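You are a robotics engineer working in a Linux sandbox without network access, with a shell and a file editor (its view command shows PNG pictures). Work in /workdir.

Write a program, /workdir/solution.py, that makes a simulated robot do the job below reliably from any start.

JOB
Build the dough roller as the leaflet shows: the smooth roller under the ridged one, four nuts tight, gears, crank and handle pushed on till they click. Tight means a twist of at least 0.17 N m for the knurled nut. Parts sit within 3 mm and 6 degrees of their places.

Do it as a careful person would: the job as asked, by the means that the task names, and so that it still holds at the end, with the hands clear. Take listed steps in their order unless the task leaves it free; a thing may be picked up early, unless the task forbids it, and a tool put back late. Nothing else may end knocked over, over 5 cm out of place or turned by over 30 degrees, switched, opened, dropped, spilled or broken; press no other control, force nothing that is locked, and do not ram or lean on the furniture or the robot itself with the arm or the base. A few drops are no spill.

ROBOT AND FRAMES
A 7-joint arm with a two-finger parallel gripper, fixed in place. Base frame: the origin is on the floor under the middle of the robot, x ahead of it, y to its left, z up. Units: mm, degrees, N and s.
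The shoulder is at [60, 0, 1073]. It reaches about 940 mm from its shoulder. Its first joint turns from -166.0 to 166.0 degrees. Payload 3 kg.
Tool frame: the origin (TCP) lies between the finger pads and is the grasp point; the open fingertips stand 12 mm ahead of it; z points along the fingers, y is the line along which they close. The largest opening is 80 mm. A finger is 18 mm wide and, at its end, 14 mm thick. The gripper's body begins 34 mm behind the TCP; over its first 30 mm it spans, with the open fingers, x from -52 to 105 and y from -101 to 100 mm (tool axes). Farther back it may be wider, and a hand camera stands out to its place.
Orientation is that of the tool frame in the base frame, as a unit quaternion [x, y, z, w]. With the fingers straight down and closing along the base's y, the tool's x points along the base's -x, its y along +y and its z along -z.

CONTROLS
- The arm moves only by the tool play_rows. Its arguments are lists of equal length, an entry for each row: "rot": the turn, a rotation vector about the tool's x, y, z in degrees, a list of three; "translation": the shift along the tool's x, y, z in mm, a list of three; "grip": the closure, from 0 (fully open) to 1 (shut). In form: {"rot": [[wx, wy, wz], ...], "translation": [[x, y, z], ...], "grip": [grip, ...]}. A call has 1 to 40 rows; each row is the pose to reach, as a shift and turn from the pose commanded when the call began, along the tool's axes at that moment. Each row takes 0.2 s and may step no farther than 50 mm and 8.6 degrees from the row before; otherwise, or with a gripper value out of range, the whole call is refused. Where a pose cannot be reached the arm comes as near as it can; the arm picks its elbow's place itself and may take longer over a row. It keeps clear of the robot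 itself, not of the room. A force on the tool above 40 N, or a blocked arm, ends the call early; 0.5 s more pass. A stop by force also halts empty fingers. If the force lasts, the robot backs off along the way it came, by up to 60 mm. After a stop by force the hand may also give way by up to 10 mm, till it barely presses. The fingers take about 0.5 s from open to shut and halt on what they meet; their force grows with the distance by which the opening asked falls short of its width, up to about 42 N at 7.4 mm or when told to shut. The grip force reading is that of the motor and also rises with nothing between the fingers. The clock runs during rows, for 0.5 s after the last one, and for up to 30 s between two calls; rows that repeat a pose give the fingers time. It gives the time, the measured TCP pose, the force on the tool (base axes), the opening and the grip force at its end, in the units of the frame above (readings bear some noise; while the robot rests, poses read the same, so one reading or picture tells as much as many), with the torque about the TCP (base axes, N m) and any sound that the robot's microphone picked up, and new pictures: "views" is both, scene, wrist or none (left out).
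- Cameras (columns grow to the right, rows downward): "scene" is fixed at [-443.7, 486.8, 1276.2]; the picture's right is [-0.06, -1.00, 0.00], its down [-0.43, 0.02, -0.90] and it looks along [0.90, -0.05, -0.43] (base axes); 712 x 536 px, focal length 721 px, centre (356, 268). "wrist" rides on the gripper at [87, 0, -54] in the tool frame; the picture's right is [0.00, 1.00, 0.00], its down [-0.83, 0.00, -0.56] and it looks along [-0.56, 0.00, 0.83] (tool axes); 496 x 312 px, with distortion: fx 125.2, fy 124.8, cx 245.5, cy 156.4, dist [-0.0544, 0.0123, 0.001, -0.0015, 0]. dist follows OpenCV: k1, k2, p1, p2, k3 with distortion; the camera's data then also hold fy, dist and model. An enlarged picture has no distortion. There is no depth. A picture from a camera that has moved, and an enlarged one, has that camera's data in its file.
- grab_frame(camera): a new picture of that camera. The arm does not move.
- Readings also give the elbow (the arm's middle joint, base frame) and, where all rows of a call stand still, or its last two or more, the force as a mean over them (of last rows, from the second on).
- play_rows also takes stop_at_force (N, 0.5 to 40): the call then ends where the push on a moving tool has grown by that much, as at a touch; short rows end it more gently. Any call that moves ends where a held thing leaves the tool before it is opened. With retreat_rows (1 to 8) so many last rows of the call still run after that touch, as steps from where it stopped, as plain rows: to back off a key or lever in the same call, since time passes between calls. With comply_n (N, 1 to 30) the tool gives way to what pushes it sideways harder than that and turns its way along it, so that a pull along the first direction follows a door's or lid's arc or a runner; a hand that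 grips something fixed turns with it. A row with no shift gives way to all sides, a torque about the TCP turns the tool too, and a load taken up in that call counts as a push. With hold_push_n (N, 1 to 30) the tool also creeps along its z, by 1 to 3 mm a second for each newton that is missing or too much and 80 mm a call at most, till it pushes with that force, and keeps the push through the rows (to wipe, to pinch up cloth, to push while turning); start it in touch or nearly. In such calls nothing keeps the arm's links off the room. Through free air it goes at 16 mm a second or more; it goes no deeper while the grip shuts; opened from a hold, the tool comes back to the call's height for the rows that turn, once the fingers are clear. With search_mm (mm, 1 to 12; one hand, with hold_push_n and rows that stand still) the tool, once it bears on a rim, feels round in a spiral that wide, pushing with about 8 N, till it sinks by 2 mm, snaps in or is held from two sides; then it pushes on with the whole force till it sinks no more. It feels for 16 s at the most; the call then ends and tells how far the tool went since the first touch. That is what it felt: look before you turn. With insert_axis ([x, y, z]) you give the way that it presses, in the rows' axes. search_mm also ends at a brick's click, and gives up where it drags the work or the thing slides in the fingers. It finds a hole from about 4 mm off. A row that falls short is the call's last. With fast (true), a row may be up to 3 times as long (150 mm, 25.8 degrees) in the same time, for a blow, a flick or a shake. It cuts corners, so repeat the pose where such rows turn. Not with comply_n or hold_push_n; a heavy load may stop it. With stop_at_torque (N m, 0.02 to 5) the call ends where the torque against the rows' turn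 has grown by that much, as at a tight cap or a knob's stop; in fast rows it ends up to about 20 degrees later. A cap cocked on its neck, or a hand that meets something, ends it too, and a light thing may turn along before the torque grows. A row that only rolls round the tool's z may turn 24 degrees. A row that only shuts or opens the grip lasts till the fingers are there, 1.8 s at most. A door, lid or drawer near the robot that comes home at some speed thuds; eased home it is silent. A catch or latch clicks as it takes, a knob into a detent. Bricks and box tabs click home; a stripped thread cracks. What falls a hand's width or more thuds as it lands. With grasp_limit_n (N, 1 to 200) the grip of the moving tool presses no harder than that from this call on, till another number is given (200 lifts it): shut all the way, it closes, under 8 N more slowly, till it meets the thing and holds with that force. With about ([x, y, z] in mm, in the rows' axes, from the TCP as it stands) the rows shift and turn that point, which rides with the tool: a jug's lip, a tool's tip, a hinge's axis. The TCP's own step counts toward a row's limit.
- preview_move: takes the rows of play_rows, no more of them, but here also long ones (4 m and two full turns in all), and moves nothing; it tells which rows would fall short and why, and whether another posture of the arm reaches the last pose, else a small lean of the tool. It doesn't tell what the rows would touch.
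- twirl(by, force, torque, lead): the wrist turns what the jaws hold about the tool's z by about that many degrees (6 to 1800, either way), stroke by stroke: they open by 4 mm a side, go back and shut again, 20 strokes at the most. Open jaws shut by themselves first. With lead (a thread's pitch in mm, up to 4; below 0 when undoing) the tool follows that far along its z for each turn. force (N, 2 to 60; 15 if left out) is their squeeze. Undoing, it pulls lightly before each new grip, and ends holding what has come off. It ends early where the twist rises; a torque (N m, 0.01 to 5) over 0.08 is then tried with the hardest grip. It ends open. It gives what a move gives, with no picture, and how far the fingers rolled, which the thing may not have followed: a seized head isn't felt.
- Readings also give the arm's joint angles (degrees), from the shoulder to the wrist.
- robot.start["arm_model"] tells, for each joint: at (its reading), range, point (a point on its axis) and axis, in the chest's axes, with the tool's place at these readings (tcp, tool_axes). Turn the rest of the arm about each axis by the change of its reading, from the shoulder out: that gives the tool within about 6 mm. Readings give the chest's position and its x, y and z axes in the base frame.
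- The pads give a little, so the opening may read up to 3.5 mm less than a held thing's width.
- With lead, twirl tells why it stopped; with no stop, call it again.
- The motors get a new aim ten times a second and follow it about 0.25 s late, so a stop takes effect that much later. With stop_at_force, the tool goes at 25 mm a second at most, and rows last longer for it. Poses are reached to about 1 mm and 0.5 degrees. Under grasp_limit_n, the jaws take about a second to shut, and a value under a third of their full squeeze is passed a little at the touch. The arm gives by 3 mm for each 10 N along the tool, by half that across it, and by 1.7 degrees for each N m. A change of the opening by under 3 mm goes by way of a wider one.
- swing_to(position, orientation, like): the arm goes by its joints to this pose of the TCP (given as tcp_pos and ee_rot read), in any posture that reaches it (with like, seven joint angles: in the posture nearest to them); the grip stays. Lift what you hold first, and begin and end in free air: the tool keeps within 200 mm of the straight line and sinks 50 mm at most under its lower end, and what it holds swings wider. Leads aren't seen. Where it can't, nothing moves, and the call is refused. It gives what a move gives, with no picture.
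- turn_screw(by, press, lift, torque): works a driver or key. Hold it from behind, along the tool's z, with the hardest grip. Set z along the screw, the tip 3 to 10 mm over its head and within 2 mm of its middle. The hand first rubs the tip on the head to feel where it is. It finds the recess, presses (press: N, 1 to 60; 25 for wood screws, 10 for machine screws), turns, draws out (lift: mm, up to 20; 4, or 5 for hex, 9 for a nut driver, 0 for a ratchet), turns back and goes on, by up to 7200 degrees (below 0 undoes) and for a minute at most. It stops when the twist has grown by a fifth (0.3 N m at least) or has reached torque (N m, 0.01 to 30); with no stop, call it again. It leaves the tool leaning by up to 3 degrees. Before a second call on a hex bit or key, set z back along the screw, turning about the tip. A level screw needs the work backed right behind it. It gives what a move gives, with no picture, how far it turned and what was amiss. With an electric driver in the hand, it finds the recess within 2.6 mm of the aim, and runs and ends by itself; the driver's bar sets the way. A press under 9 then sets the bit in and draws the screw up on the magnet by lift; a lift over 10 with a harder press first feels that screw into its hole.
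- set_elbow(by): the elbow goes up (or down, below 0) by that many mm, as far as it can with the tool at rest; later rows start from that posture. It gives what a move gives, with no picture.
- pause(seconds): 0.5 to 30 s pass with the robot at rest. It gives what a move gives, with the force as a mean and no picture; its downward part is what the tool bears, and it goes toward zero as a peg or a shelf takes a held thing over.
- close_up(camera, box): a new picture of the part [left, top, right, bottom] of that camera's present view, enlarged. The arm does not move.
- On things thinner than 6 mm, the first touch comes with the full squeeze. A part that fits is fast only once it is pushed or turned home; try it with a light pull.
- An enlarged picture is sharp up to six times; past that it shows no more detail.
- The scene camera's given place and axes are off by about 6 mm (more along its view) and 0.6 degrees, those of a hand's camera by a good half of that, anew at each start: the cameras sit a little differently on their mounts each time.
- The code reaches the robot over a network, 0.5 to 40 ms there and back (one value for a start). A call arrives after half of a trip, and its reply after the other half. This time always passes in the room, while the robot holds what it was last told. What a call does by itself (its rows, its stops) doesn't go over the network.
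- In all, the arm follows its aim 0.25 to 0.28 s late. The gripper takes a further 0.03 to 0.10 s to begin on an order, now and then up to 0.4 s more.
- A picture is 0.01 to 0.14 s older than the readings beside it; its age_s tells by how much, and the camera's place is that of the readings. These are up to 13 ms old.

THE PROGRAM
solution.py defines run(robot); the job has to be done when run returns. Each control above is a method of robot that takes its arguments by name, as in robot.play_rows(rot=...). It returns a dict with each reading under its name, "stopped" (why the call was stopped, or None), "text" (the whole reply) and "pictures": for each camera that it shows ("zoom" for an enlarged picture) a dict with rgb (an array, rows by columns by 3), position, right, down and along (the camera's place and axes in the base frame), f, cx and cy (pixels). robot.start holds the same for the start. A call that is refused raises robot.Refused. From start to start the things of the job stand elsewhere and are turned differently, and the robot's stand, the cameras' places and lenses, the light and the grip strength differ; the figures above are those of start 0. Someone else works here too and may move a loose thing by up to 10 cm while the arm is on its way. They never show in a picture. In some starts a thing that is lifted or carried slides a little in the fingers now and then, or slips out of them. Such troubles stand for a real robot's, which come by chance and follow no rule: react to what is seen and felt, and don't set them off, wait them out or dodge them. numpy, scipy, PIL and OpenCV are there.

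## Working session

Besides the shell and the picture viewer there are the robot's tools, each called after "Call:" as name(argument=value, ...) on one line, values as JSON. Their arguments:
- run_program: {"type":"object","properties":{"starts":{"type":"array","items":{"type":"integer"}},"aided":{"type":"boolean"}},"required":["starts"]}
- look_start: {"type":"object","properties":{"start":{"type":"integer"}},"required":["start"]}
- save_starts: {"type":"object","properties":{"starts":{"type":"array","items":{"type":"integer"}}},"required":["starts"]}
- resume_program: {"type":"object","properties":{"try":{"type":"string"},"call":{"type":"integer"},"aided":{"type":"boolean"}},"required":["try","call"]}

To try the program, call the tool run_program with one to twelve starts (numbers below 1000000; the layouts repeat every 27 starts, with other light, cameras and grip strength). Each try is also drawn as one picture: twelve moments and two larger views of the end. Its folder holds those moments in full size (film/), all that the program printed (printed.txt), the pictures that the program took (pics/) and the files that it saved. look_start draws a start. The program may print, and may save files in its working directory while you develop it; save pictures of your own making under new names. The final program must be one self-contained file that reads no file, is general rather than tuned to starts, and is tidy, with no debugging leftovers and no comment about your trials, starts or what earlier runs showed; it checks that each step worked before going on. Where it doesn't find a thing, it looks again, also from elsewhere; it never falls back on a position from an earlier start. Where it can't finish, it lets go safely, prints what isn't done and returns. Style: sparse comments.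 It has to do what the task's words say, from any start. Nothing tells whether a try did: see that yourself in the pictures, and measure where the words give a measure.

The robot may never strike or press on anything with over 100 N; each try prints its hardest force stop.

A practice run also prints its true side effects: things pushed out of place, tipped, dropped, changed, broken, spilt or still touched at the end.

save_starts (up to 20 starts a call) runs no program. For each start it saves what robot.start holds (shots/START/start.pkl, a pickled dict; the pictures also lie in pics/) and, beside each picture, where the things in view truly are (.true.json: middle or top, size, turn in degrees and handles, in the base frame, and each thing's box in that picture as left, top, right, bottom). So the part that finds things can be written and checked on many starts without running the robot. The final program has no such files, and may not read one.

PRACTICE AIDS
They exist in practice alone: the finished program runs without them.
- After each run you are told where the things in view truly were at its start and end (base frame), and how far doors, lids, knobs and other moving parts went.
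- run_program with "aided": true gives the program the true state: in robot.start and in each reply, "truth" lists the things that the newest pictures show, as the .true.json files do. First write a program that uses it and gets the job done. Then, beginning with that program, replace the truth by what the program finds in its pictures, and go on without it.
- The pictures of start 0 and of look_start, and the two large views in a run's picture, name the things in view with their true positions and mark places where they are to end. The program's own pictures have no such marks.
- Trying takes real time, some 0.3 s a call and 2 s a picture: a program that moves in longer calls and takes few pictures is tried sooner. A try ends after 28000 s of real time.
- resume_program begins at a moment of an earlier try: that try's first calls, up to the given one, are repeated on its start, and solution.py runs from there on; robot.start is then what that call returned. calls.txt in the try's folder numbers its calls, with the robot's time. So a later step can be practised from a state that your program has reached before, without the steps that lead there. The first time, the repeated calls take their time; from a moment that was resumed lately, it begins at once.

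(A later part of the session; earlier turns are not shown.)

```bash
cd /workdir/dev; cat src/j_job.py src/k_build.py
```

```text
# ---------------------------------------------------------------- looking, carrying and picking

STATIONS = [(390, 90), (130, 90), (-130, 90), (-390, 90)]
MORE_STATIONS = [(-400, 0), (-250, 180), (250, 0), (400, 180)]
OVER_LOOSE = 88.0


def grid(xs, ys):
    spots = np.array([(x, y, 0.0) for x in np.arange(*xs, 7) for y in np.arange(*ys, 7)])
    return spots[~EASEL.holds(spots + Z, -5)]


class Handler:
    """Finds, picks up, carries and sets down parts. G is the tool's pose in the frame of the held part."""

    def __init__(self, robot):
        self.arm, self.world = Arm(robot), World()
        self.planner = Planner(self.arm, self.world)
        self.held, self.G, self.span = None, None, 0.0
        self.last_seen = {}

    def take_stock(self, wanted=KINDS, thorough=False):
        spots, views = grid((-600, 540), (-250, 270)), []
        for stations in (STATIONS, MORE_STATIONS):
            self.go(self.arm.over(self.arm.T, 300))
            views += survey(self.arm, stations)
            keep('survey', dict(views=views, frame=inv(self.arm.to_frame)))  # dev
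            update(self.world, views, spots, thorough=thorough)
            if not any(self.world.missing(kind) for kind in wanted):
                return
        if not thorough:
            update(self.world, views, spots, thorough=True)

    def look_round(self, place, kind=None):
        """Looks over the things near a place, from further sides while one of this kind is missing."""
        place = np.array([*place[:2], 0.0])
        spots, views = grid(place[0] + np.array([-170, 170]), place[1] + np.array([-170, 170])), []
        heights = (0, -10) + (PLATE, 92, GUARD_TOP) * (norm(place - self.world.base[:3, 3]) < 200)
        self.arm.aim_opening(80)
        outward = heading(place - self.arm.kinematics.shoulder)
        for spin in (outward, outward + 90, outward - 90):
            self.go(self.arm.within_reach(pose(place * [1, 0.7, 0] + 260 * Z, tool_axes(spin))))
            views += [self.arm.picture([place + turn(Z, spin) @ [ahead + 110 * a, 170 * b, 20] for a, b in SIGNS]) for ahead in (-70, 70)]
            keep('round%d' % _state['calls'], dict(views=views, place=place))  # dev
            update(self.world, views, spots, heights, True)
            if not kind or not self.world.missing(kind):
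                return

    def find(self, kind):
        if kind in self.last_seen:
            self.look_round(self.last_seen.pop(kind), kind)
        if not self.world.loose(kind):
            self.take_stock([kind], True)
        if not self.world.loose(kind):
            raise Trouble('the %s was not found' % kind.name)

    def lose(self, thing, place, why):
        self.world.things.remove(thing)
        self.last_seen[thing.kind] = place
        raise Trouble('the %s %s' % (thing.kind.name, why))

    def photograph(self, points, *subjects):
        """A picture round these points, which knows what may hide the subjects."""
        view = self.arm.picture(points)
        view.blockers += [(shape, T, -0.5) for shape, T in self.world.bodies(self.held, *subjects)]
        if self.held and self.held not in subjects:
            view.blockers.append((self.held.shape, self.arm.T @ inv(self.G), 1.0))
        return view

    def measure(self, thing):
        view = self.photograph(around(thing.shape, thing.T, 15), thing)
        fit = refine([view], thing.kind, thing.T, (4, 3, 2, 1.5, 1, 0.7), 25)
        fit.paint = colour_score([view], thing.kind.colour, apply(fit.T, thing.kind.paint)[None])[0]
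        note('look', thing.kind.name, fit.share, fit.paint, 'moved', fit.T[:3, 3] - thing.T[:3, 3], rotvec(fit.T @ inv(thing.T)))  # dev
        show(view, thing.shape, fit.T)  # dev
        return view, fit

    def look_at(self, thing, sure):
        view, fit = self.measure(thing)
        if fit.share < (0.5 if sure else thing.kind.sharp) or fit.paint < 0.5:
            self.lose(thing, thing.middle, 'is not where it was')
        thing.put(right_way_round([view], thing.kind, fit.T, 1.5))
        if any(kind is thing.kind and norm(T[:3, 3] - thing.T[:3, 3]) < 8 for kind, T in self.world.cradles):
            self.world.note_cradle(thing)

    def check_hold(self):
        if self.held and self.arm.width < self.span - 4:
            thing, self.held = self.held, None
            self.lose(thing, self.arm.T[:3, 3], 'slipped out')

    def measure_hold(self):
        """Measures how the held part lies in the fingers; false if the picture does not tell."""
        self.check_hold()
        thing, arm = self.held, self.arm
        T = arm.T @ inv(self.G)
        view = self.photograph(around(thing.shape, T, 12), thing)
        fit = fit_pose([view], thing.shape, T, (2, 0.7, 2, 1, 3, 1), arm.T, reaches=(3, 2, 1.5, 1, 0.7, 0.5), tries=12, good=0.8)
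        if fit.share < thing.kind.sharp:
            wide = fit_pose([view], thing.shape, T, (6, 1, 6, 3, 12, 3), arm.T, reaches=(5, 3, 2, 1.5, 1, 0.7, 0.5), tries=30, good=0.8)
            fit = wide if wide.share > fit.share + 0.1 else fit
        note('hold', thing.kind.name, fit.share, fit.x, fit.sigma)  # dev
        show(view, thing.shape, fit.T)  # dev
        if fit.share > 0.4:
            self.G = inv(fit.T) @ arm.T
        return fit.share > 0.4

    def go(self, T):
        """Takes the hand to T by the lowest clear way."""
        arm = self.arm
        points = self.world.points(self.held)
        far = norm((T[:3, 3] - arm.T[:3, 3])[:2]) > 60

        def room(poses):
            poses = np.array(poses)
            lo, hi = jaw_boxes(0, max(arm.width, 80 * (1 - arm.closure)))
            least = hand_room(points, poses, 0, max(arm.width, 80 * (1 - arm.closure)))
            lowest = box_corners(poses, lo.repeat(len(poses), 0), hi.repeat(len(poses), 0))[..., 2].min(1)
            if self.held:
                carried = poses @ inv(self.G)
                lowest = np.minimum(lowest, (self.held.shape.corners @ carried[:, 2, :3].T).min(0) + carried[:, 2, 3])
                least = np.minimum(least, load_room(points, carried, self.held.shape))
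            return np.minimum(least, lowest + 22 - OVER_LOOSE * far)

        need = 22.0 if far else min(22.0, *(room([arm.T, T]) - 1))
        for height in np.arange(min(arm.T[2, 3], T[2, 3]), 440, 20):
            rows = [raised(arm.T, height)] + arm.arc(raised(arm.T, height), raised(T, height))
            rows += [between(A, B, 2)[0] for A, B in zip(rows, rows[1:])]
            if room(rows).min() >= need and arm_room(points, arm.kinematics.solve(rows)[2]).min() > 0:
                break
        arrived = arm.travel(T, height)
        note('go', T[:3, 3], 'height', height, 'off', arm.off(T), np.round(arm.q), arm.stopped)  # dev
        self.check_hold()
        if not arrived:
            raise Trouble('the arm did not get where it should')

    def pick(self, thing, choice):
        arm = self.arm
        arm.aim_opening(choice.opening)
        above = shifted(choice.tool, 45 * Z)
        if arm.off(above)[0] > 35 or arm.off(above)[1] > 6:
            self.go(above)
        free = arm.play(line(arm.T, above, 5) + line(above, shifted(choice.tool, 30 * Z), 8))
        free = free and arm.move(choice.tool, 5, stop_at_force=7)
        if free and arm.off(choice.tool)[0] > 1.3:
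            arm.move(choice.tool)
        note('at grasp', arm.T[:3, 3] - choice.tool[:3, 3], arm.force, arm.stopped)  # dev
        if arm.off(choice.tool)[0] < 3:
            G = inv(choice.T) @ arm.T
            arm.grip(0)
            note('gripped', arm.width, choice.width, arm.force)  # dev
            if abs(arm.width - choice.width + 0.7) < 3.5:
                self.held, self.span, self.G = thing, arm.width, G @ pose((0, (inv(G) @ choice.G)[1, 3], 0))
                on_base = norm((thing.middle - self.world.base[:3, 3])[:2]) < 110
                arm.shift(max(45, (ROD_TOP + 15 - thing.corners[:, 2].min()) * on_base) * Z, 10)
                return self.check_hold()
            arm.grip(choice.opening)
        thing.failed.append(choice.tool)
        arm.shift(50 * Z, 10)
        self.look_round(thing.middle)
        raise Trouble('the fingers did not get hold of the ' + thing.kind.name)

    def set_down(self, choice):
        """Lowers the held part till it rests, and lets go."""
        arm, thing = self.arm, self.held
        self.go(shifted(choice.T @ self.G, 45 * Z))
        self.measure_hold()
        goal = choice.T @ self.G
        arm.play(line(arm.T, shifted(goal, 35 * Z), 5) + line(shifted(goal, 35 * Z), shifted(goal, -5 * Z), 5), stop_at_force=6)
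        self.check_hold()
        note('set down', thing.kind.name, arm.T[:3, 3] - goal[:3, 3], arm.force, desc(choice))  # dev
        if arm.T[2, 3] > goal[2, 3] + 6:
            self.world.unknown.append(pose((*choice.T[:2, 3], 0)))
            arm.shift(50 * Z, 10)
            raise Trouble('something lies where the %s was to be set down' % thing.kind.name)
        thing.put(choice.T)
        thing.failed, self.held = [], None
        arm.grip(choice.opening)
        arm.shift(60 * Z, 12)

    def put_aside(self):
        choice = self.planner.down_as_held(self.held, self.G, self.span)
        if not choice:
            raise Trouble('there is no place to set the %s down' % self.held.kind.name)
        self.set_down(choice)

    def approach(self, plan, sure=False):
        self.arm.aim_opening(plan.pick.opening)
        self.go(shifted(plan.pick.tool, 65 * Z))
        self.look_at(plan.thing, sure)

    def carry_out(self, plan):
        self.pick(plan.thing, plan.pick)
        self.measure_hold()
        if not plan.final:
            self.set_down(plan.place)

    def clear_site(self, steps):
        for thing, fits in self.planner.hemmed_in(steps):
            plan = self.planner.staged(thing, fits, away=True)
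            note('hemmed', thing.kind.name, thing.T[:3, 3], bool(plan))  # dev
            if plan:
                thing.free = True
                self.approach(plan)
                plan = self.planner.renewed(plan) or self.planner.staged(thing, fits, away=True)
            if plan:
                self.carry_out(plan)

    def fetch(self, kind, seat):
        """Ends with a part of this kind in hand, held so that it can go to the seat."""
        planner, fits, seen, sure = self.planner, None, None, False
        for _ in range(12):
            if not self.world.loose(kind) or kind in self.last_seen:
                self.find(kind)
                sure = True
            things = self.world.loose(kind)
            fits = fits or planner.fits(things[0], seat)
            plan = seen and (seen.thing.kind is kind and planner.direct(seen.thing, fits) or planner.renewed(seen)) or planner.plan(things, fits)
            if not plan:
                self.lose(things[0], things[0].middle, 'cannot be grasped as it seems to lie')
            note('plan', plan.thing.kind.name, plan.final, plan.pick.width, plan.pick.G[:3, 3], desc(plan.pick), desc(plan.place))  # dev
            if not seen or seen.thing is not plan.thing or self.arm.off(shifted(plan.pick.tool, 65 * Z))[0] > 40:
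                self.approach(plan, sure)
                seen = plan
                continue
            self.carry_out(plan)
            if plan.final:
                return
            seen, sure = None, False
        raise Trouble('no grasp of the %s suits its place' % kind.name)
# ---------------------------------------------------------------- putting together

NUT_TORQUE, PITCH = 0.25, 1.0


class Builder(Handler):
    def measure_base(self, place):
        """Where the work lies as seen from here, against where it was thought to be."""
        world = self.world
        view = self.photograph([place + [90 * a, 70 * b, -30] for a, b in SIGNS] + [place + 30 * Z], *world.built())
        view.blockers += [(t.shape, t.T, -1.0) for t in world.built()]
        bodies = [(BASE, world.base)] + [(t.shape, t.T) for t in world.built()]

        def shift(x):
            return pose(place) @ twist([*x[:3], 0, 0, x[3]]) @ pose(-place)

        terms = [(view, shape, lambda x, T=T: view.to_camera @ shift(x) @ T) for shape, T in bodies]
        fit = best_fit(terms, (1, 1, 0.4, 0.4), reaches=(2, 1.5, 1, 0.7))
        if fit.share < 0.65:
            wide = best_fit(terms, (8, 8, 0.4, 3), 25, 0.75, reaches=(6, 4, 3, 2, 1.5, 1, 0.7))
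            fit = wide if wide.share > fit.share + 0.12 else fit
        note('base now', fit.share, fit.count, fit.x, fit.sigma)  # dev
        show(view, BASE, shift(fit.x) @ world.base, [(s, shift(fit.x) @ T) for s, T in bodies[1:]])  # dev
        if fit.share < 0.4:
            return np.eye(4)
        if norm(fit.x[:2]) > 1.5 or abs(fit.x[3]) > 0.7:
            world.move_base(shift([*fit.x[:2], 0, fit.x[3]]))
        return shift(fit.x)

    def seat_of(self, kind, seat):
        return seat.on(self.world.built(CRANK)[0].T if kind is HANDLE else self.world.base)

    def left(self, goal, way):
        return (self.arm.T[:3, 3] - goal[:3, 3]) @ way

    def astray(self, goal, way):
        return norm(np.cross(self.arm.T[:3, 3] - goal[:3, 3], way))

    def wiggle(self, way, degrees):
        """Rocks the held part about its way while it bears on what stops it."""
        arm = self.arm
        centre = (arm.T @ inv(self.G))[:3, 3]
        rows = [pose(centre - 2 * way, turn(way, degrees * k)) @ pose(-centre) @ arm.T for k in np.sin(np.arange(17) * np.pi / 8)]
        arm.play(rows)

    def advance(self, seat, goal, short, near):
        """Brings the held part along the seat's way till it is within near of its stop; false if it will not go."""
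        arm, way, kind = self.arm, seat.way, self.held.kind
        end, remedies = short or -3, 0
        for d in (seat.mouth + 10, seat.mouth + 3):
            arm.move(shifted(goal, d * way), 4, stop_at_force=6)
            note('  before', d, arm.T[:3, 3] - goal[:3, 3], arm.off(goal)[1], arm.stopped)  # dev
        arm.move(shifted(goal, max(end, seat.mouth - 20) * way), 4, stop_at_force=6)
        for _ in range(9):
            note('  at', arm.T[:3, 3] - goal[:3, 3], arm.off(goal)[1], arm.force, tail(arm))  # dev
            self.check_hold()
            before = self.left(goal, way)
            if self.astray(goal, way) > 3.5:
                return False
            if before < short + near:
                return True
            free = arm.shift((end - before) * way, 5, stop_at_force=12, comply_n=2)
            if not free and before - self.left(goal, way) < 1.5:
                remedies += 1
                note('  remedy', remedies, arm.T[:3, 3] - goal[:3, 3], arm.force)  # dev
                if remedies > 3:
                    return False
                if remedies == 2:
                    self.wiggle(way, 9 if kind is GEAR else 0.8)
                else:
                    arm.push(-way, 10, search_mm=2.5)
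        return False

    def screw_on(self, seat, goal):
        arm = self.arm
        for d in (seat.mouth + 10, seat.mouth + 3):
            arm.move(shifted(goal, d * Z), 4, stop_at_force=6)
        arm.move(shifted(goal, 4 * Z), 2, stop_at_force=4)
        note('  nut at', arm.T[:3, 3] - goal[:3, 3], arm.force, tail(arm))  # dev
        self.check_hold()
        if DEV['variant'] % 2:
            arm.push(-Z, 5, search_mm=2)
            note('  nut searched', arm.T[:3, 3] - goal[:3, 3], arm.force, tail(arm))  # dev
        room = arm.reply["joints allow a turn about the tool's z of"][0]
        if DEV['variant'] % 4 < 2 and room > 60:
            count = int(min(room - 15, 200) / 8)
            arm.play([arm.T @ pose(R=turn(Z, 8 * k)) for k in range(1, count + 1)], hold_push_n=5)
            note('  nut turned', 8 * count, arm.T[:3, 3] - goal[:3, 3], arm.force, arm.reply['moment'], tail(arm))  # dev
            start = arm.T
            arm.shift(3 * Z, 1, stop_at_force=4)
            note('  nut pulled', arm.T[:3, 3] - goal[:3, 3], arm.force, tail(arm))  # dev
            arm.move(start, 1, stop_at_force=6)
        thing, self.held = self.held, None
        for _ in range(5):
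            arm.take(arm.robot.twirl(by=1800, lead=PITCH, torque=NUT_TORQUE))
            note('  twirl', arm.T[:3, 3] - goal[:3, 3], arm.force, arm.width, arm.q[6], tail(arm))  # dev
            if self.left(goal, Z) < 1.5 or arm.stopped:
                break
        self.held = thing
        return True

    def click_on(self, seat, goal):
        arm, way = self.arm, seat.way
        arm.heard = ''
        if not self.advance(seat, goal, 0, 5) and self.astray(goal, way) > 3.5:
            return False
        for force in (10, 16, 24, 32):
            if 'click' in arm.heard:
                break
            arm.shift(-(self.left(goal, way) + 10) * way, 2, stop_at_force=force)
            note('  push', force, arm.T[:3, 3] - goal[:3, 3], arm.force, arm.width, tail(arm))  # dev
            self.check_hold()
        arm.shift(6 * way, 1, stop_at_force=3)
        note('  pull', arm.T[:3, 3] - goal[:3, 3], arm.force, arm.width, tail(arm))  # dev
        if not arm.stopped:
            arm.shift(-6 * way, 2, stop_at_force=8)
        return self.left(goal, way) < 8

    def install(self, kind, step):
        """Takes the held part to its seat, puts it in and checks it."""
        arm, thing = self.arm, self.held
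        for _ in range(4):
            seat = self.seat_of(kind, step)
            choice = self.planner.as_held(thing, seat, self.G, self.span)
            if not choice:
                break
            note('fit', desc(choice))  # dev
            ready = shifted(choice.tool, seat.run * seat.way)
            self.go(ready)
            self.measure_hold()
            T = self.measure_base(choice.T[:3, 3]) @ choice.T
            goal = T @ self.G
            if norm(goal[:3, 3] - choice.tool[:3, 3]) > 3 or norm(rotvec(inv(goal) @ choice.tool)) > 3:
                continue
            if kind is NUT:
                done = self.screw_on(seat, goal)
            elif seat.way[2] < 0.5:
                done = self.click_on(seat, goal)
            else:
                done = self.advance(seat, goal, choice.short, 2.5)
            if done:
                thing.put(min((P for P in self.seat_of(kind, step).poses), key=lambda P: norm(P - T)) if kind is not CRANK else T)
                thing.built, self.held = True, None
                arm.grip(choice.opening)
                note('released', arm.width, arm.force, tail(arm))  # dev
                arm.shift(max(50, seat.run - self.left(goal, seat.way)) * seat.way, 15)
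                return self.inspect(thing)
            arm.shift((seat.run - self.left(goal, seat.way)) * seat.way, 5, comply_n=2)
            self.check_hold()
        self.put_aside()
        raise Trouble('the %s did not go into its place' % kind.name)

    def inspect(self, thing):
        arm = self.arm
        if thing.kind in (GEAR, CRANK, HANDLE):
            self.go(arm.within_reach(look_pose(thing.middle, tool_axes(180), 190)))
        view = self.photograph(around(thing.shape, thing.T, 55 if thing.kind is CRANK else 15), thing)
        starts = [thing.T @ S for S in (spins(X, 10) if thing.kind is CRANK else [np.eye(4)])]
        fit = max((fit_pose([view], thing.shape, T, (2, 2, 2, 2, 2, 2), tries=20 // len(starts), good=0.75) for T in starts), key=lambda f: f.share)
        note('placed', thing.kind.name, fit.share, fit.x, fit.T[:3, 3], fit.T[:3, 1])  # dev
        show(view, thing.shape, fit.T)  # dev
        if fit.share > 0.55 and thing.kind in (SMOOTH, RIDGED, CRANK):
            thing.put(fit.T)

    def complete(self, steps):
        """Does the first of these steps."""
        kind, step = steps[0]
        for attempt in range(3):
            try:
                if self.held and self.held.kind is not kind:
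                    self.put_aside()
                if not self.held:
                    self.clear_site(steps)
                    self.fetch(kind, self.seat_of(kind, step))
                return self.install(kind, step)
            except Trouble as trouble:
                note('TROUBLE', trouble)  # dev
                reason = trouble
        raise reason

    def withdraw(self):
        if self.held:
            self.put_aside()
        self.go(self.arm.over(self.arm.T, 320))


def run(robot):
    builder, steps = Builder(robot), leaflet()
    steps = dev_steps(steps)  # dev
    try:
        calibrate(builder.arm)
        builder.take_stock()
        while steps:
            note('STEP', steps[0][0].name)  # dev
            builder.complete(steps)
            steps.pop(0)
    except (Trouble, robot.Refused) as trouble:
        print('Stopped: %s. Not done: %s.' % (trouble, ', '.join(kind.name for kind, _ in steps)))
    try:
        builder.withdraw()
    except (Trouble, robot.Refused) as trouble:
        print('The hand could not be withdrawn: %s.' % trouble)
```

```bash
cd /workdir/dev; cat harness.py x_run.py build.py L; cat vv.py tw.py mock.py ed.py | head -220
```

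```text
# ---- development harness (not part of the final program)
import pickle, time, traceback, os
np.set_printoptions(precision=2, suppress=True, linewidth=200)
_state = {'time': 0.0, 'calls': 0, 'pics': 0, 'truth': {}, 't0': time.time()}


def _fmt(a):
    if isinstance(a, (float, np.floating)):
        return '%.2f' % a
    if isinstance(a, (tuple, list)):
        return '(' + ' '.join(map(_fmt, a)) + ')'
    return str(a)


def note(*a):
    with open('log.txt', 'a') as f:
        f.write('[%d %.0f %.0f] ' % (_state['calls'], _state['time'], time.time() - _state['t0']) + ' '.join(map(_fmt, a)) + '\n')


def keep(name, thing):
    with open(name + '.pkl', 'wb') as f:
        pickle.dump(_plain(thing), f)


def _plain(t):
    if isinstance(t, View):
        return {'view': {k: v for k, v in t.__dict__.items() if k in ('rgb', 'height', 'width', 'given', 'focal', 'centre', 'dist', 'T', 'eye', 'to_camera', 'hand', 'cast')}}
    if isinstance(t, (list, tuple)):
        return [_plain(a) for a in t]
    if isinstance(t, dict):
        return {k: _plain(v) for k, v in t.items()}
    return t


class Recorder:
    def __init__(self, robot):
        self._robot = robot
        self.start, self.Refused = robot.start, robot.Refused
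        _state['start_truth'] = robot.start.get('truth')

    def __getattr__(self, name):
        def call(**kw):
            r = getattr(self._robot, name)(**kw)
            _state['calls'] += 1
            _state['time'] = r.get('time_s', _state['time'])
            if r.get('truth'):
                _state['truth'] = r['truth']
            with open('texts.txt', 'a') as f:
                short = {k: (v if k not in ('rot', 'translation', 'grip') else (len(v), np.round(v[-1], 2).tolist())) for k, v in kw.items()}
                f.write('#%d %s %s\n%s\n' % (_state['calls'], name, short, r.get('text', '')[:900] if name not in ('close_up', 'grab_frame') else ''))
            return r
        return call


DEV = {'variant': 0, 'skip': ()}


def dev_steps(steps):
    return [s for i, s in enumerate(steps) if i not in DEV['skip']]


def tail(arm):
    keys = ('time_s', 'tcp_pos', 'ee_rot', 'wrist_force', 'moment', 'grip_', 'joint', 'elbow', 'chest', 'mean force', 'stops so')
    return ' | '.join(l for l in arm.text.splitlines() if l and not l.startswith(keys))


def run(robot):
    try:
        configure(int(os.getcwd().split('start')[-1]))
        real_run(Recorder(robot))
    except Exception:
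        note(traceback.format_exc())
        print(traceback.format_exc()[-300:])


def desc(c):
    t = c.tool
    return 'c%.1f tilt%.0f lean(%+.1f %+.1f) spin%.0f z%.0f op%.0f sh%.0f |' % (c.cost, angle(t[:3, 2], -Z), t[0, 2], t[1, 2], spin_of(t), t[2, 3], c.opening, c.short)


def show(view, shape, T, more=()):
    im = cv2.resize(np.ascontiguousarray(view.rgb[..., ::-1]), None, fx=2, fy=2, interpolation=cv2.INTER_CUBIC)
    for shape, T in [(shape, T), *more]:
        for u, v in (seen_edges(view, shape, view.to_camera @ T)[1] + .5) * 2 - .5:
            cv2.circle(im, (int(round(u * 8)), int(round(v * 8))), 12, (255, 0, 255), -1, cv2.LINE_AA, 3)
    cv2.imwrite('v%04d.jpg' % _state['calls'], im)
    keep('v%04d' % _state['calls'], dict(view=view, T=T, blockers=[(name_of(s), P, g) for s, P, g in view.blockers[1:]]))


def name_of(shape):
    names = {id(BASE): 'BASE', id(EASEL): 'EASEL', **{id(k.shape): k.name for k in KINDS}, **{id(k.cradle): k.name + '/c' for k in KINDS}}
    return names[id(shape)]
CONFIG = {7: (0, ()), 8: (1, (0, 1, 12, 13)), 1: (2, (0, 1, 12, 13, 14)), 0: (3, (12, 13)), 5: (0, (0, 1, 11, 12, 13, 14)),
          3: (2, (0, 1, 4, 7, 15, 16, 17, 18)), 6: (1, (12, 13, 14))}


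def configure(start):
    DEV['variant'], DEV['skip'] = CONFIG[start]
    complete = Builder.complete

    def go_on(self, steps):
        try:
            complete(self, steps)
        except Trouble as t:
            note('GIVEN UP', t)
    Builder.complete = go_on
import glob,sys,re
src=''.join(open(f).read().rstrip('\n')+'\n\n\n' for f in sorted(glob.glob('/workdir/dev/src/*.py')))
if len(sys.argv)>1:
    src=src.replace('def run(robot)','def real_run(robot)')+open('/workdir/dev/harness.py').read()+'\n\n'+''.join(open(a).read()+'\n\n' for a in sys.argv[1:])
else:
    src=''.join(l for l in src.splitlines(True) if not l.rstrip().endswith('# dev')).rstrip('\n')+'\n'
compile(src,'solution.py','exec')
open('/workdir/solution.py','w').write(src); print(src.count('\n'),'lines')
#!/bin/bash
# usage: L run [from-pattern]
cat /workdir/runs/$1*/log.txt | sed -E 's/  +/ /g; s/\[ /[/g; s/ \]/]/g; s/stopped in row [0-9]+: the force on the tool changed.*/TOUCH/; s/stopped in row [0-9]+: the force on the tool passed.*/FORCE40/' | cut -c1-${W:-190}
import sys
from lib import *
SH={'BASE':BASE,'EASEL':EASEL,**{k.name:k.shape for k in KINDS},**{k.name+'/c':k.cradle for k in KINDS}}
def vload(run,n):
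    d=pickle.load(open(f'/workdir/runs/{run}/v{n:04d}.pkl','rb')); d['view']=unplain(d['view'])
    d['view'].blockers+=[(SH[a],P,g) for a,P,g in d['blockers']]
    return d['view'],d['T']
if __name__=='__main__':
    ims=[];labs=[];run=None;raw=False
    for a in sys.argv[3:]:
        if 'start' in a: run=a; continue
        raw=a.endswith('r'); n=int(a.rstrip('r'))
        ims.append(cv2.resize(np.ascontiguousarray(vload(run,n)[0].rgb),None,fx=2,fy=2,interpolation=cv2.INTER_CUBIC) if raw else cv2.imread(f'/workdir/runs/{run}/v{n:04d}.jpg')[...,::-1]); labs.append(run[-2:]+':'+a)
    sheet(ims,int(sys.argv[1]),float(sys.argv[2]),labels=labs)
from lib import *
import pickle,time
def setup(run,upto):
    s=int(run.split('start')[-1])
    class R: pass
    R.start=pickle.load(open(f'/workdir/shots/{s}/start.pkl','rb'))
    d=pickle.load(open(f'/workdir/runs/{run}/survey.pkl','rb')); frame=d.get('kit',d.get('frame'))
    arm=Arm(R); arm.rebase(frame); w=World(); P=Planner(arm,w)
    for n,T in pickle.load(open(f'/tmp/things_{run}.pkl','rb')):
        k=[k for k in KINDS if k.name==n][0]; T=([T]+at_rest(k,T))[-1] if abs(T[0,3])<420 and -190<T[1,3] else T
        w.things.append(Thing(k,T)); w.note_cradle(w.things[-1])
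    for k,s in leaflet()[:upto]:
        if k is not NUT: w.things.remove(w.loose(k)[0])
        w.things.append(Thing(k,s.poses[0],True))
    return arm,w,P
import sys,pickle,time,glob,traceback
from lib import *
import lib
G_=vars(lib)
run_name=sys.argv[1]; verbose=len(sys.argv)>2
s=int(run_name.split('start')[-1])
start=pickle.load(open(f'/workdir/shots/{s}/start.pkl','rb'))
things=pickle.load(open(f'/tmp/things_{run_name}.pkl','rb'))
d=pickle.load(open(f'/workdir/runs/{run_name}/survey.pkl','rb')); frame=d.get('kit',d.get('frame'))
_state={'calls':0,'time':0.0}
def _fmt(a):
    if isinstance(a,(float,np.floating)): return '%.2f'%a
    if isinstance(a,(tuple,list)): return '('+' '.join(map(_fmt,a))+')'
    return str(a)
def note(*a):
    if verbose or a[0] in('hemmed','TROUBLE','swing','elbow','COLLIDE','SLOW') or (a[0]=='plan' and not a[2]): print('[%d %.0f]'%(_state['calls'],_state['time']),*map(_fmt,a))
def desc(c):
    t=c.tool
    return 'c%.1f tilt%.0f lean(%+.1f %+.1f) spin%.0f z%.0f op%.0f sh%.0f |'%(c.cost,angle(t[:3,2],-Z),t[0,2],t[1,2],spin_of(t),t[2,3],c.opening,c.short)
G_.update(_state=_state,note=note,desc=desc,show=lambda *a:None,tail=lambda a:'',DEV={'variant':0,'skip':()},dev_steps=lambda s:s)
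class Refused(Exception): pass
class Robot:
    Refused=Refused
    def __init__(s):
        s.start=start; s.T=pose(start['tcp_pos'],Rotation.from_quat(start['ee_rot']).as_matrix()); s.w=80; s.next=0; s.b=None; s.cpu=time.process_time(); s.target=None; s.q=np.array(start['joint angles'])
    def reply(s,stopped=None,text=''):
        _state['calls']+=1
        dt=time.process_time()-s.cpu
        if dt>8: note('SLOW',dt)
        _state['time']+=min(dt,30)
        a=s.b.arm; q,room,_=a.kinematics.solve(a.to_frame@s.T); s.q=q[0]
        if room[0]<0: note('COLLIDE','out of reach',room[0],(a.to_frame@s.T)[:3,3])
        s.cpu=time.process_time()
        return {'tcp_pos':s.T[:3,3].tolist(),'ee_rot':Rotation.from_matrix(s.T[:3,:3]).as_quat().tolist(),'grip_width':s.w,'wrist_force':[0,0,0],'moment':[0,0,0],'joint angles':s.q.tolist(),'stopped':stopped,'text':text,"joints allow a turn about the tool's z of":[121-s.q[6],-100]}
    def play_rows(s,rot,translation,grip,**o):
        t0=time.process_time()
        assert 1<=len(rot)<=40
        P=[s.T@pose(t,turn(r)) for r,t in zip(rot,translation)]
        for A,B in zip([s.T]+P,P):
            D=inv(A)@B; rv=rotvec(D)
            if norm(D[:3,3])>50 or (norm(rv)>8.6 and not(norm(rv[:2])<1e-3 and norm(rv)<24)): raise Refused('row %s %s'%(D[:3,3],rv))
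        b=s.b; a=b.arm
        w=max(80*(1-grip[-1]),s.next if grip[-1]==1 else 0)
        if b.world.things:
            K=np.array([a.to_frame@T for T in P]); pts=b.world.points(b.held,s.target)
            r=hand_room(pts,K,w,w).min()
            if r<0.3 and 'stop_at_force' not in o and s.stop is None and traceback.extract_stack()[-4].name!='set_down': note('COLLIDE','hand',r,K[-1][:3,3],[f.name for f in traceback.extract_stack()[-7:-1]])
            if b.held and not any(f.name in('advance','screw_on','click_on','pick','set_down') for f in traceback.extract_stack()):
                r=load_room(pts,K@inv(b.G),b.held.shape).min()
                if r<2: note('COLLIDE','load',b.held.kind.name,r,K[-1][:3,3],[f.name for f in traceback.extract_stack()[-7:-1]])
        s.w=w; _state['time']+=0.5+0.2*len(P)
        s.T=P[-1]; stopped=None; text=''
        if b.held and 'stop_at_force' in o and s.stop is not None:
            goal,way=s.stop; left=((a.to_frame@s.T)[:3,3]-goal[:3,3])@way
            if left<0: s.T=inv(a.to_frame)@shifted(a.to_frame@s.T,-left*way); stopped='force'; text='click' if o['stop_at_force']>12 else ''
        s.cpu+=time.process_time()-t0
        return s.reply(stopped,text)
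    stop=None
    def twirl(s,**k):
        a=s.b.arm; T=a.to_frame@s.T; T[2,3]=max(T[2,3]-5,s.stop[0][2,3]); s.T=inv(a.to_frame)@T; _state['time']+=40
        return s.reply(text='the twist rose')
    def pause(s,**k): return s.reply()
    def close_up(s,**k):
        _state['calls']+=1; return {'pictures':{'zoom':start['pictures']['wrist']}}
    def grab_frame(s,**k): return {'pictures':{'wrist':start['pictures']['wrist']}}
R=Robot()
def calibrate(arm): arm.rebase(frame)
def update(world,views,spots,heights=(0,-10),thorough=False):
    if not world.things:
        for n,T in things:
            k=[k for k in KINDS if k.name==n][0]; T=([T]+at_rest(k,T))[-1] if abs(T[0,3])<420 and -190<T[1,3] else T
            world.things.append(Thing(k,T)); world.note_cradle(world.things[-1])
def best_fit(terms,loose,*a,**k):
    for v,sh,f in terms: f(np.zeros(len(loose)))
    return Fit(np.zeros(len(loose)),0.9,0.3,100,np.zeros(len(loose)))
G_.update(calibrate=calibrate,update=update,best_fit=best_fit,colour_score=lambda *a:[1.0],right_way_round=lambda v,k,T,t=0:T)
def wrap_method(cls,name,before,after=None):
    f=getattr(cls,name)
    def g(self,*a,**k):
        before(self,*a)
        try: return f(self,*a,**k)
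        finally:
            if after: after()
    setattr(cls,name,g)
def b1(self,thing,choice): R.next=choice.width-0.7; R.target=thing
wrap_method(Handler,'pick',b1)
def b2(self,seat,goal,*a): R.stop=(goal,seat.way)
def a2(): R.stop=None
wrap_method(Builder,'screw_on',b2,a2); wrap_method(Builder,'click_on',b2,a2)
wrap_method(Builder,'__init__',lambda self,r:setattr(R,'b',self))
t=time.time(); lib.run(R); print(run_name,'calls',_state['calls'],'time %.0f'%_state['time'],'real %.0f'%(time.time()-t),'built',len(R.b.world.built()))
def sub(f,a,b):
    f='/workdir/dev/'+f; s=open(f).read(); assert s.count(a)==1,(f,a,s.count(a)); open(f,'w').write(s.replace(a,b))
def cut(f,a,b,new):
    f='/workdir/dev/'+f; s=open(f).read(); i=s.index(a); j=s.index(b,i) if b else len(s); open(f,'w').write(s[:i]+new+s[j:])
```

```bash
cd /workdir/dev; cat src/e_search.py | head -230; ls /workdir/runs
```

```text
# ---------------------------------------------------------------- finding things


def colours(view):
    """Masks of the kit's colours, taken against the colour of the board."""
    if not hasattr(view, 'masks'):
        rgb = cv2.GaussianBlur(view.rgb.astype(np.float32), (0, 0), 0.7)
        few = rgb[::3, ::3].reshape(-1, 3)
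        top, low = few.max(1), few.min(1)
        pale = (top - low < 0.35 * top) & (top < 250) & (top > 0.5 * np.percentile(top, 90))
        white = np.median(few[pale], axis=0) if pale.mean() > 0.03 else np.full(3, 180.0)
        if view.cast is not None:
            white = view.cast * white.mean()
        glare = rgb.max(2) > 247
        rgb = (rgb / white).astype(np.float32)
        hue, sat, value = cv2.split(cv2.cvtColor(rgb, cv2.COLOR_RGB2HSV))
        hue = np.where(hue > 300, hue - 360, hue)
        pale = (sat < 0.3) & (value > 0.25) | glare & (sat < 0.4)
        view.masks = {
            'green': (hue > 95) & (hue < 176) & (sat > 0.17),
            'yellow': (hue > 34) & (hue < 80) & (sat > 0.33),
            'red': (hue < 12) & (sat > 0.3),
            'brown': (hue > 9) & (hue < 35) & (sat > 0.22),
            'black': (value < 0.5) & ((sat < 0.35) | (value < 0.15)),
            'white': pale & (value > 0.55),
            'steel': pale & (glare | (rgb[..., 2] - rgb[..., 0] > 0.03 * value)),
        }
    return view.masks


def silhouette(view, shape, T, scale=1.0):
    mask = np.zeros((int(view.height * scale), int(view.width * scale)), np.uint8)
    for hull in shape.hulls:
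        q = apply(view.to_camera @ T, hull)
        if (q[:, 2] > 10).all():
            uv = np.clip(view.pixels(q) * scale, -4000, 4000)
            cv2.fillConvexPoly(mask, cv2.convexHull(np.round(uv * 8).astype(np.int32)), 1, shift=3)
    return mask.astype(bool)


def edge_maps(view, level):
    """For each of eight directions, how near each pixel lies to such an edge; level 0 is the coarser."""
    if not hasattr(view, 'maps'):
        gx, gy = (np.array(cv2.split(cv2.Sobel(view.smooth, cv2.CV_32F, *d, scale=1 / 8))) for d in ((1, 0), (0, 1)))
        xx, xy, yy = (gx * gx).sum(0), (gx * gy).sum(0), (gy * gy).sum(0)
        size, normal = np.sqrt(xx + yy), 0.5 * np.arctan2(2 * xy, xx - yy)
        u, v = np.meshgrid(np.arange(view.width, dtype=np.float32), np.arange(view.height, dtype=np.float32))
        sides = [cv2.remap(size, u + k * np.cos(normal), v + k * np.sin(normal), cv2.INTER_LINEAR) for k in (-1, 1)]
        strength = np.clip(size - 0.7, 0, None) * (size >= np.maximum(*sides))
        strength = strength / (strength + 1.5)
        cos, sin = np.cos(2 * normal), np.sin(2 * normal)
        view.maps = np.zeros((2, 8, view.height // 2, view.width // 2), np.uint8)
        for k in range(8):
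            square = np.square((1 - cos * np.float32(np.cos(k * np.pi / 4)) - sin * np.float32(np.sin(k * np.pi / 4))) / 2)
            layer = (255 * strength * square * square).astype(np.uint8)
            layer = cv2.dilate(layer, np.ones((2, 2), np.uint8), anchor=(0, 0))[::2, ::2][:view.height // 2, :view.width // 2]
            for i, falls in enumerate(((0.92, 0.8, 0.6, 0.35), (0.55, 0.2))):
                view.maps[i, k] = np.max([layer] + [fall * cv2.dilate(layer, cv2.getStructuringElement(cv2.MORPH_ELLIPSE, (2 * r + 3,) * 2))
                                                    for r, fall in enumerate(falls)], axis=0)
    return view.maps[level]


def sphere(count):
    k = np.arange(count) + 0.5
    z = 1 - 2 * k / count
    return np.column_stack([np.sqrt(1 - z * z) * np.cos(2.39996 * k), np.sqrt(1 - z * z) * np.sin(2.39996 * k), z])


SIGHTS = sphere(140)


def template(kind):
    """For each of SIGHTS, rows of an edge point, its direction, a point on the paint and one just beside the part."""
    if not hasattr(kind, 'template'):
        shape, rows, dice = kind.shape, [], np.random.default_rng(0)
        for sight in SIGHTS:
            eye = shape.middle + 350 * sight
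            points, ways, weights = shape.outline(eye)
            normals = np.cross(ways, sight)
            total = np.cumsum(weights * np.linalg.norm(normals, axis=1))
            i = np.searchsorted(total, (np.arange(60) + 0.5) / 60 * total[-1])
            beside = np.vstack([points + 6 * unit(normals), points - 6 * unit(normals)])
            beside = beside[~shape.hides(eye, eye + 2 * (beside - eye), 3.0)]
            rows.append(np.stack([points[i], ways[i], dice.choice(kind.paint, 60), dice.choice(beside, 60)], 1))
        kind.template = np.array(rows, np.float32)
    return kind.template


def in_view(view, points):
    q = apply(view.to_camera, points)
    uv = view.pixels(q)
    seen = view.inside(uv, 1) & (q[..., 2] > 20)
    uv = np.where(seen[..., None], uv + 0.5, 0).astype(int)
    return uv, seen & ~covered(view)[uv[..., 1], uv[..., 0]]


def covered(view):
    """Pixels that show the hand."""
    if not hasattr(view, 'cover'):
        view.cover = np.zeros((view.height, view.width), bool)
        if view.blockers:
            grid = np.dstack(np.meshgrid(np.arange(2, view.width + 2, 4), np.arange(2, view.height + 2, 4)))
            hidden = view.blocked(view.eye + 400 * view.rays(grid), 1).reshape(grid.shape[:2])
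            view.cover = np.kron(hidden, np.ones((4, 4), bool))[:view.height, :view.width]
    return view.cover


def colour_score(views, colour, points):
    """For each set of points, the share that has this colour in the views that show it."""
    hits, looks = np.zeros(len(points)), np.zeros(len(points))
    for view in views:
        uv, seen = in_view(view, points)
        hits += (colours(view)[colour][uv[..., 1], uv[..., 0]] & seen).mean(1)
        looks += seen.mean(1)
    return hits / (looks + 0.1)


def match(views, kind, R, p, level=1, stride=1):
    """For each pose (R, p), how well edges and colour agree with such a part."""
    sums = np.zeros((6, len(p)))
    samples = template(kind)[:, ::stride]
    for view in views:
        maps, mask = edge_maps(view, level), colours(view)[kind.colour]
        shown = np.flatnonzero(in_view(view, p + R @ kind.shape.middle)[1])
        for i in np.array_split(shown, len(shown) // 2000 + 1) if len(shown) else ():
            turned = (view.to_camera[:3, :3] @ R[i]).astype(np.float32)
            origin = apply(view.to_camera, p[i]).astype(np.float32)[:, None]
            rows = samples[(-(origin @ turned)[:, 0] @ SIGHTS.T).argmax(1)]
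            rows = (turned @ rows.reshape(len(i), -1, 3).transpose(0, 2, 1)).reshape(len(i), 3, -1, 4).transpose(1, 3, 0, 2)
            q = rows[:, [0, 2, 3]] + origin.T[:, None, 0, :, None]
            xy = q[:2] / np.maximum(q[2], 1)
            along = rows[:2, 1] - xy[:, 0] * rows[2, 1]
            way = (np.arctan2(along[1], along[0]) * np.float32(8 / np.pi) + 16.5).astype(np.int32) & 7
            u, v = ((xy[k] * np.float32(view.focal[k]) + np.float32(view.centre[k] + 0.5)).astype(np.int32) for k in (0, 1))
            seen = (u > 0) & (u < view.width - 1) & (v > 0) & (v < view.height - 1)
            u, v = u * seen, v * seen
            seen &= ~covered(view)[v, u]
            edges = (maps[way, v[0] >> 1, u[0] >> 1] - np.float32(0.4) * maps[way ^ 4, v[0] >> 1, u[0] >> 1]) / 255
            sums[0, i] += (edges * seen[0]).mean(1)
            sums[1:3, i] += (mask[v[1:], u[1:]] & seen[1:]).mean(2)
            sums[3:, i] += seen.mean(2)
    edges, paint, spill = sums[:3] / (sums[3:] + [[0.4], [0.05], [0.05]])
    return edges * paint * (1 if kind.colour == 'white' else 1 - 0.7 * spill)


def distinct(score, R, p, count, apart):
    """The best poses that differ from each other."""
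    order, chosen = np.argsort(-score)[:40 * count], []
    while len(order) and len(chosen) < count:
        i = order[0]
        chosen.append(i)
        order = order[(np.linalg.norm(p[order] - p[i], axis=1) > apart) | (np.abs(R[order] - R[i]).max((1, 2)) > 0.4)]
    return R[chosen], p[chosen]


def polish(views, kind, R, p, level, steps, lean):
    """Random descent from each pose."""
    dice = np.random.default_rng(0)
    for step in steps:
        tries = 24
        x = dice.normal(size=(len(p), tries, 6)) * step * np.array([1, 1, 0.7, *np.array([lean, lean, 1]) / kind.shape.radius])
        x[:, 0] = 0
        x = x.reshape(-1, 6)
        Rs = Rotation.from_rotvec(x[:, 3:]).as_matrix() @ np.repeat(R, tries, 0)
        ps = np.repeat(p, tries, 0) + x[:, :3]
        score = match(views, kind, Rs, ps, level, 2 - level).reshape(-1, tries)
        best = score.argmax(1) + tries * np.arange(len(p))
        R, p = Rs[best], ps[best]
    return score.max(1), R, p


def search(views, kind, spots, rests, heights):
    """Likely poses of a kind that rests in one of these ways, near these spots of its support."""
    Rs, ps = [], []
    for (up, lift, period), height in itertools.product(rests, heights):
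        centres = spots + (lift + height) * Z
        centres = centres[colour_score(views, kind.colour, centres[:, None]) > 0.45]
        turns = np.array([turn(Z, a) @ align(up, Z) for a in np.linspace(0, period, int(period * kind.shape.radius / 900) + 1, endpoint=False)])
        Rs.append(np.tile(turns, (len(centres), 1, 1)))
        ps.append(np.repeat(centres, len(turns), 0) - Rs[-1] @ kind.paint.mean(0))
    R, p = np.vstack(Rs), np.vstack(ps)
    if not len(p):
        return []
    for stride, count in ((6, 6000), (2, 600)):
        best = np.argsort(-match(views, kind, R, p, 0, stride))[:count]
        R, p = R[best], p[best]
    R, p = distinct(match(views, kind, R, p, 0), R, p, 30, 12)
    R, p = distinct(*polish(views, kind, R, p, 0, (3, 3, 2), 0.7), 16, 8)
    R, p = distinct(*polish(views, kind, R, p, 1, (2, 2, 1.5, 1), 0.7), 10, 8)
    return [pose(a, b) for a, b in zip(p, R)]


def green_blobs(view):
    green = cv2.morphologyEx(colours(view)['green'].astype(np.uint8), cv2.MORPH_CLOSE, np.ones((3, 3), np.uint8))
    green = cv2.morphologyEx(green, cv2.MORPH_OPEN, np.ones((3, 3), np.uint8))
    count, labels, stats, centres = cv2.connectedComponentsWithStats(green)
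    order = 1 + np.argsort(-stats[1:, cv2.CC_STAT_AREA])[:8]
    return [(labels == i, view.rays(centres[i])[0]) for i in order if stats[i, cv2.CC_STAT_AREA] > 150]


def find_base(views, shoulder):
    """Rough poses of the green base, likeliest first, from its outline in two pictures."""
    plate = Shape().box((-100, -75, 0), (100, 75, PLATE), edges=False).done()
    found = []
    for pair in itertools.product(*map(green_blobs, views)):
        off_ray = [np.eye(3) - np.outer(ray, ray) for _, ray in pair]
        middle = np.linalg.solve(sum(off_ray), sum(P @ v.eye for P, v in zip(off_ray, views)))
        if max(norm(P @ (middle - v.eye)) for P, v in zip(off_ray, views)) > 45 or norm(middle - shoulder) > 1000:
            continue

        def overlap(x):
            masks = [silhouette(v, plate, pose(x[:3], turn(Z, x[3]))) for v in views]
            return np.mean([(mask & blob).sum() / (mask | blob).sum() for mask, (blob, _) in zip(masks, pair)])

        x = max((np.array([*(middle - 10 * Z), yaw]) for yaw in range(0, 180, 10)), key=overlap)
        score = overlap(x)
        for step in (8, 8, 4, 4, 2) if score > 0.3 else ():
            for d in np.vstack([np.eye(4), -np.eye(4)]):
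                trial = overlap(x + step * d)
                if trial > score:
                    x, score = x + step * d, trial
        facing = turn(Z, x[3]) @ Y @ (x[:3] - shoulder) > 0
        found.append((score, pose(x[:3], turn(Z, x[3] + (0 if facing else 180)))))
    return sorted(found, key=lambda f: -f[0])
002_start0
003_start2
004_start2
005_start11
005_start3
005_start4
005_start7
006_start4
007_start0
007_start1
007_start5
007_start8
008_start11
008_start14
008_start17
008_start19
008_start2
008_start3
008_start6
008_start9
009_start4
009_start7
010_start7
011_start7
012_start7
013_start7
014_start0
014_start1
014_start3
014_start5
014_start6
014_start7
014_start8
```

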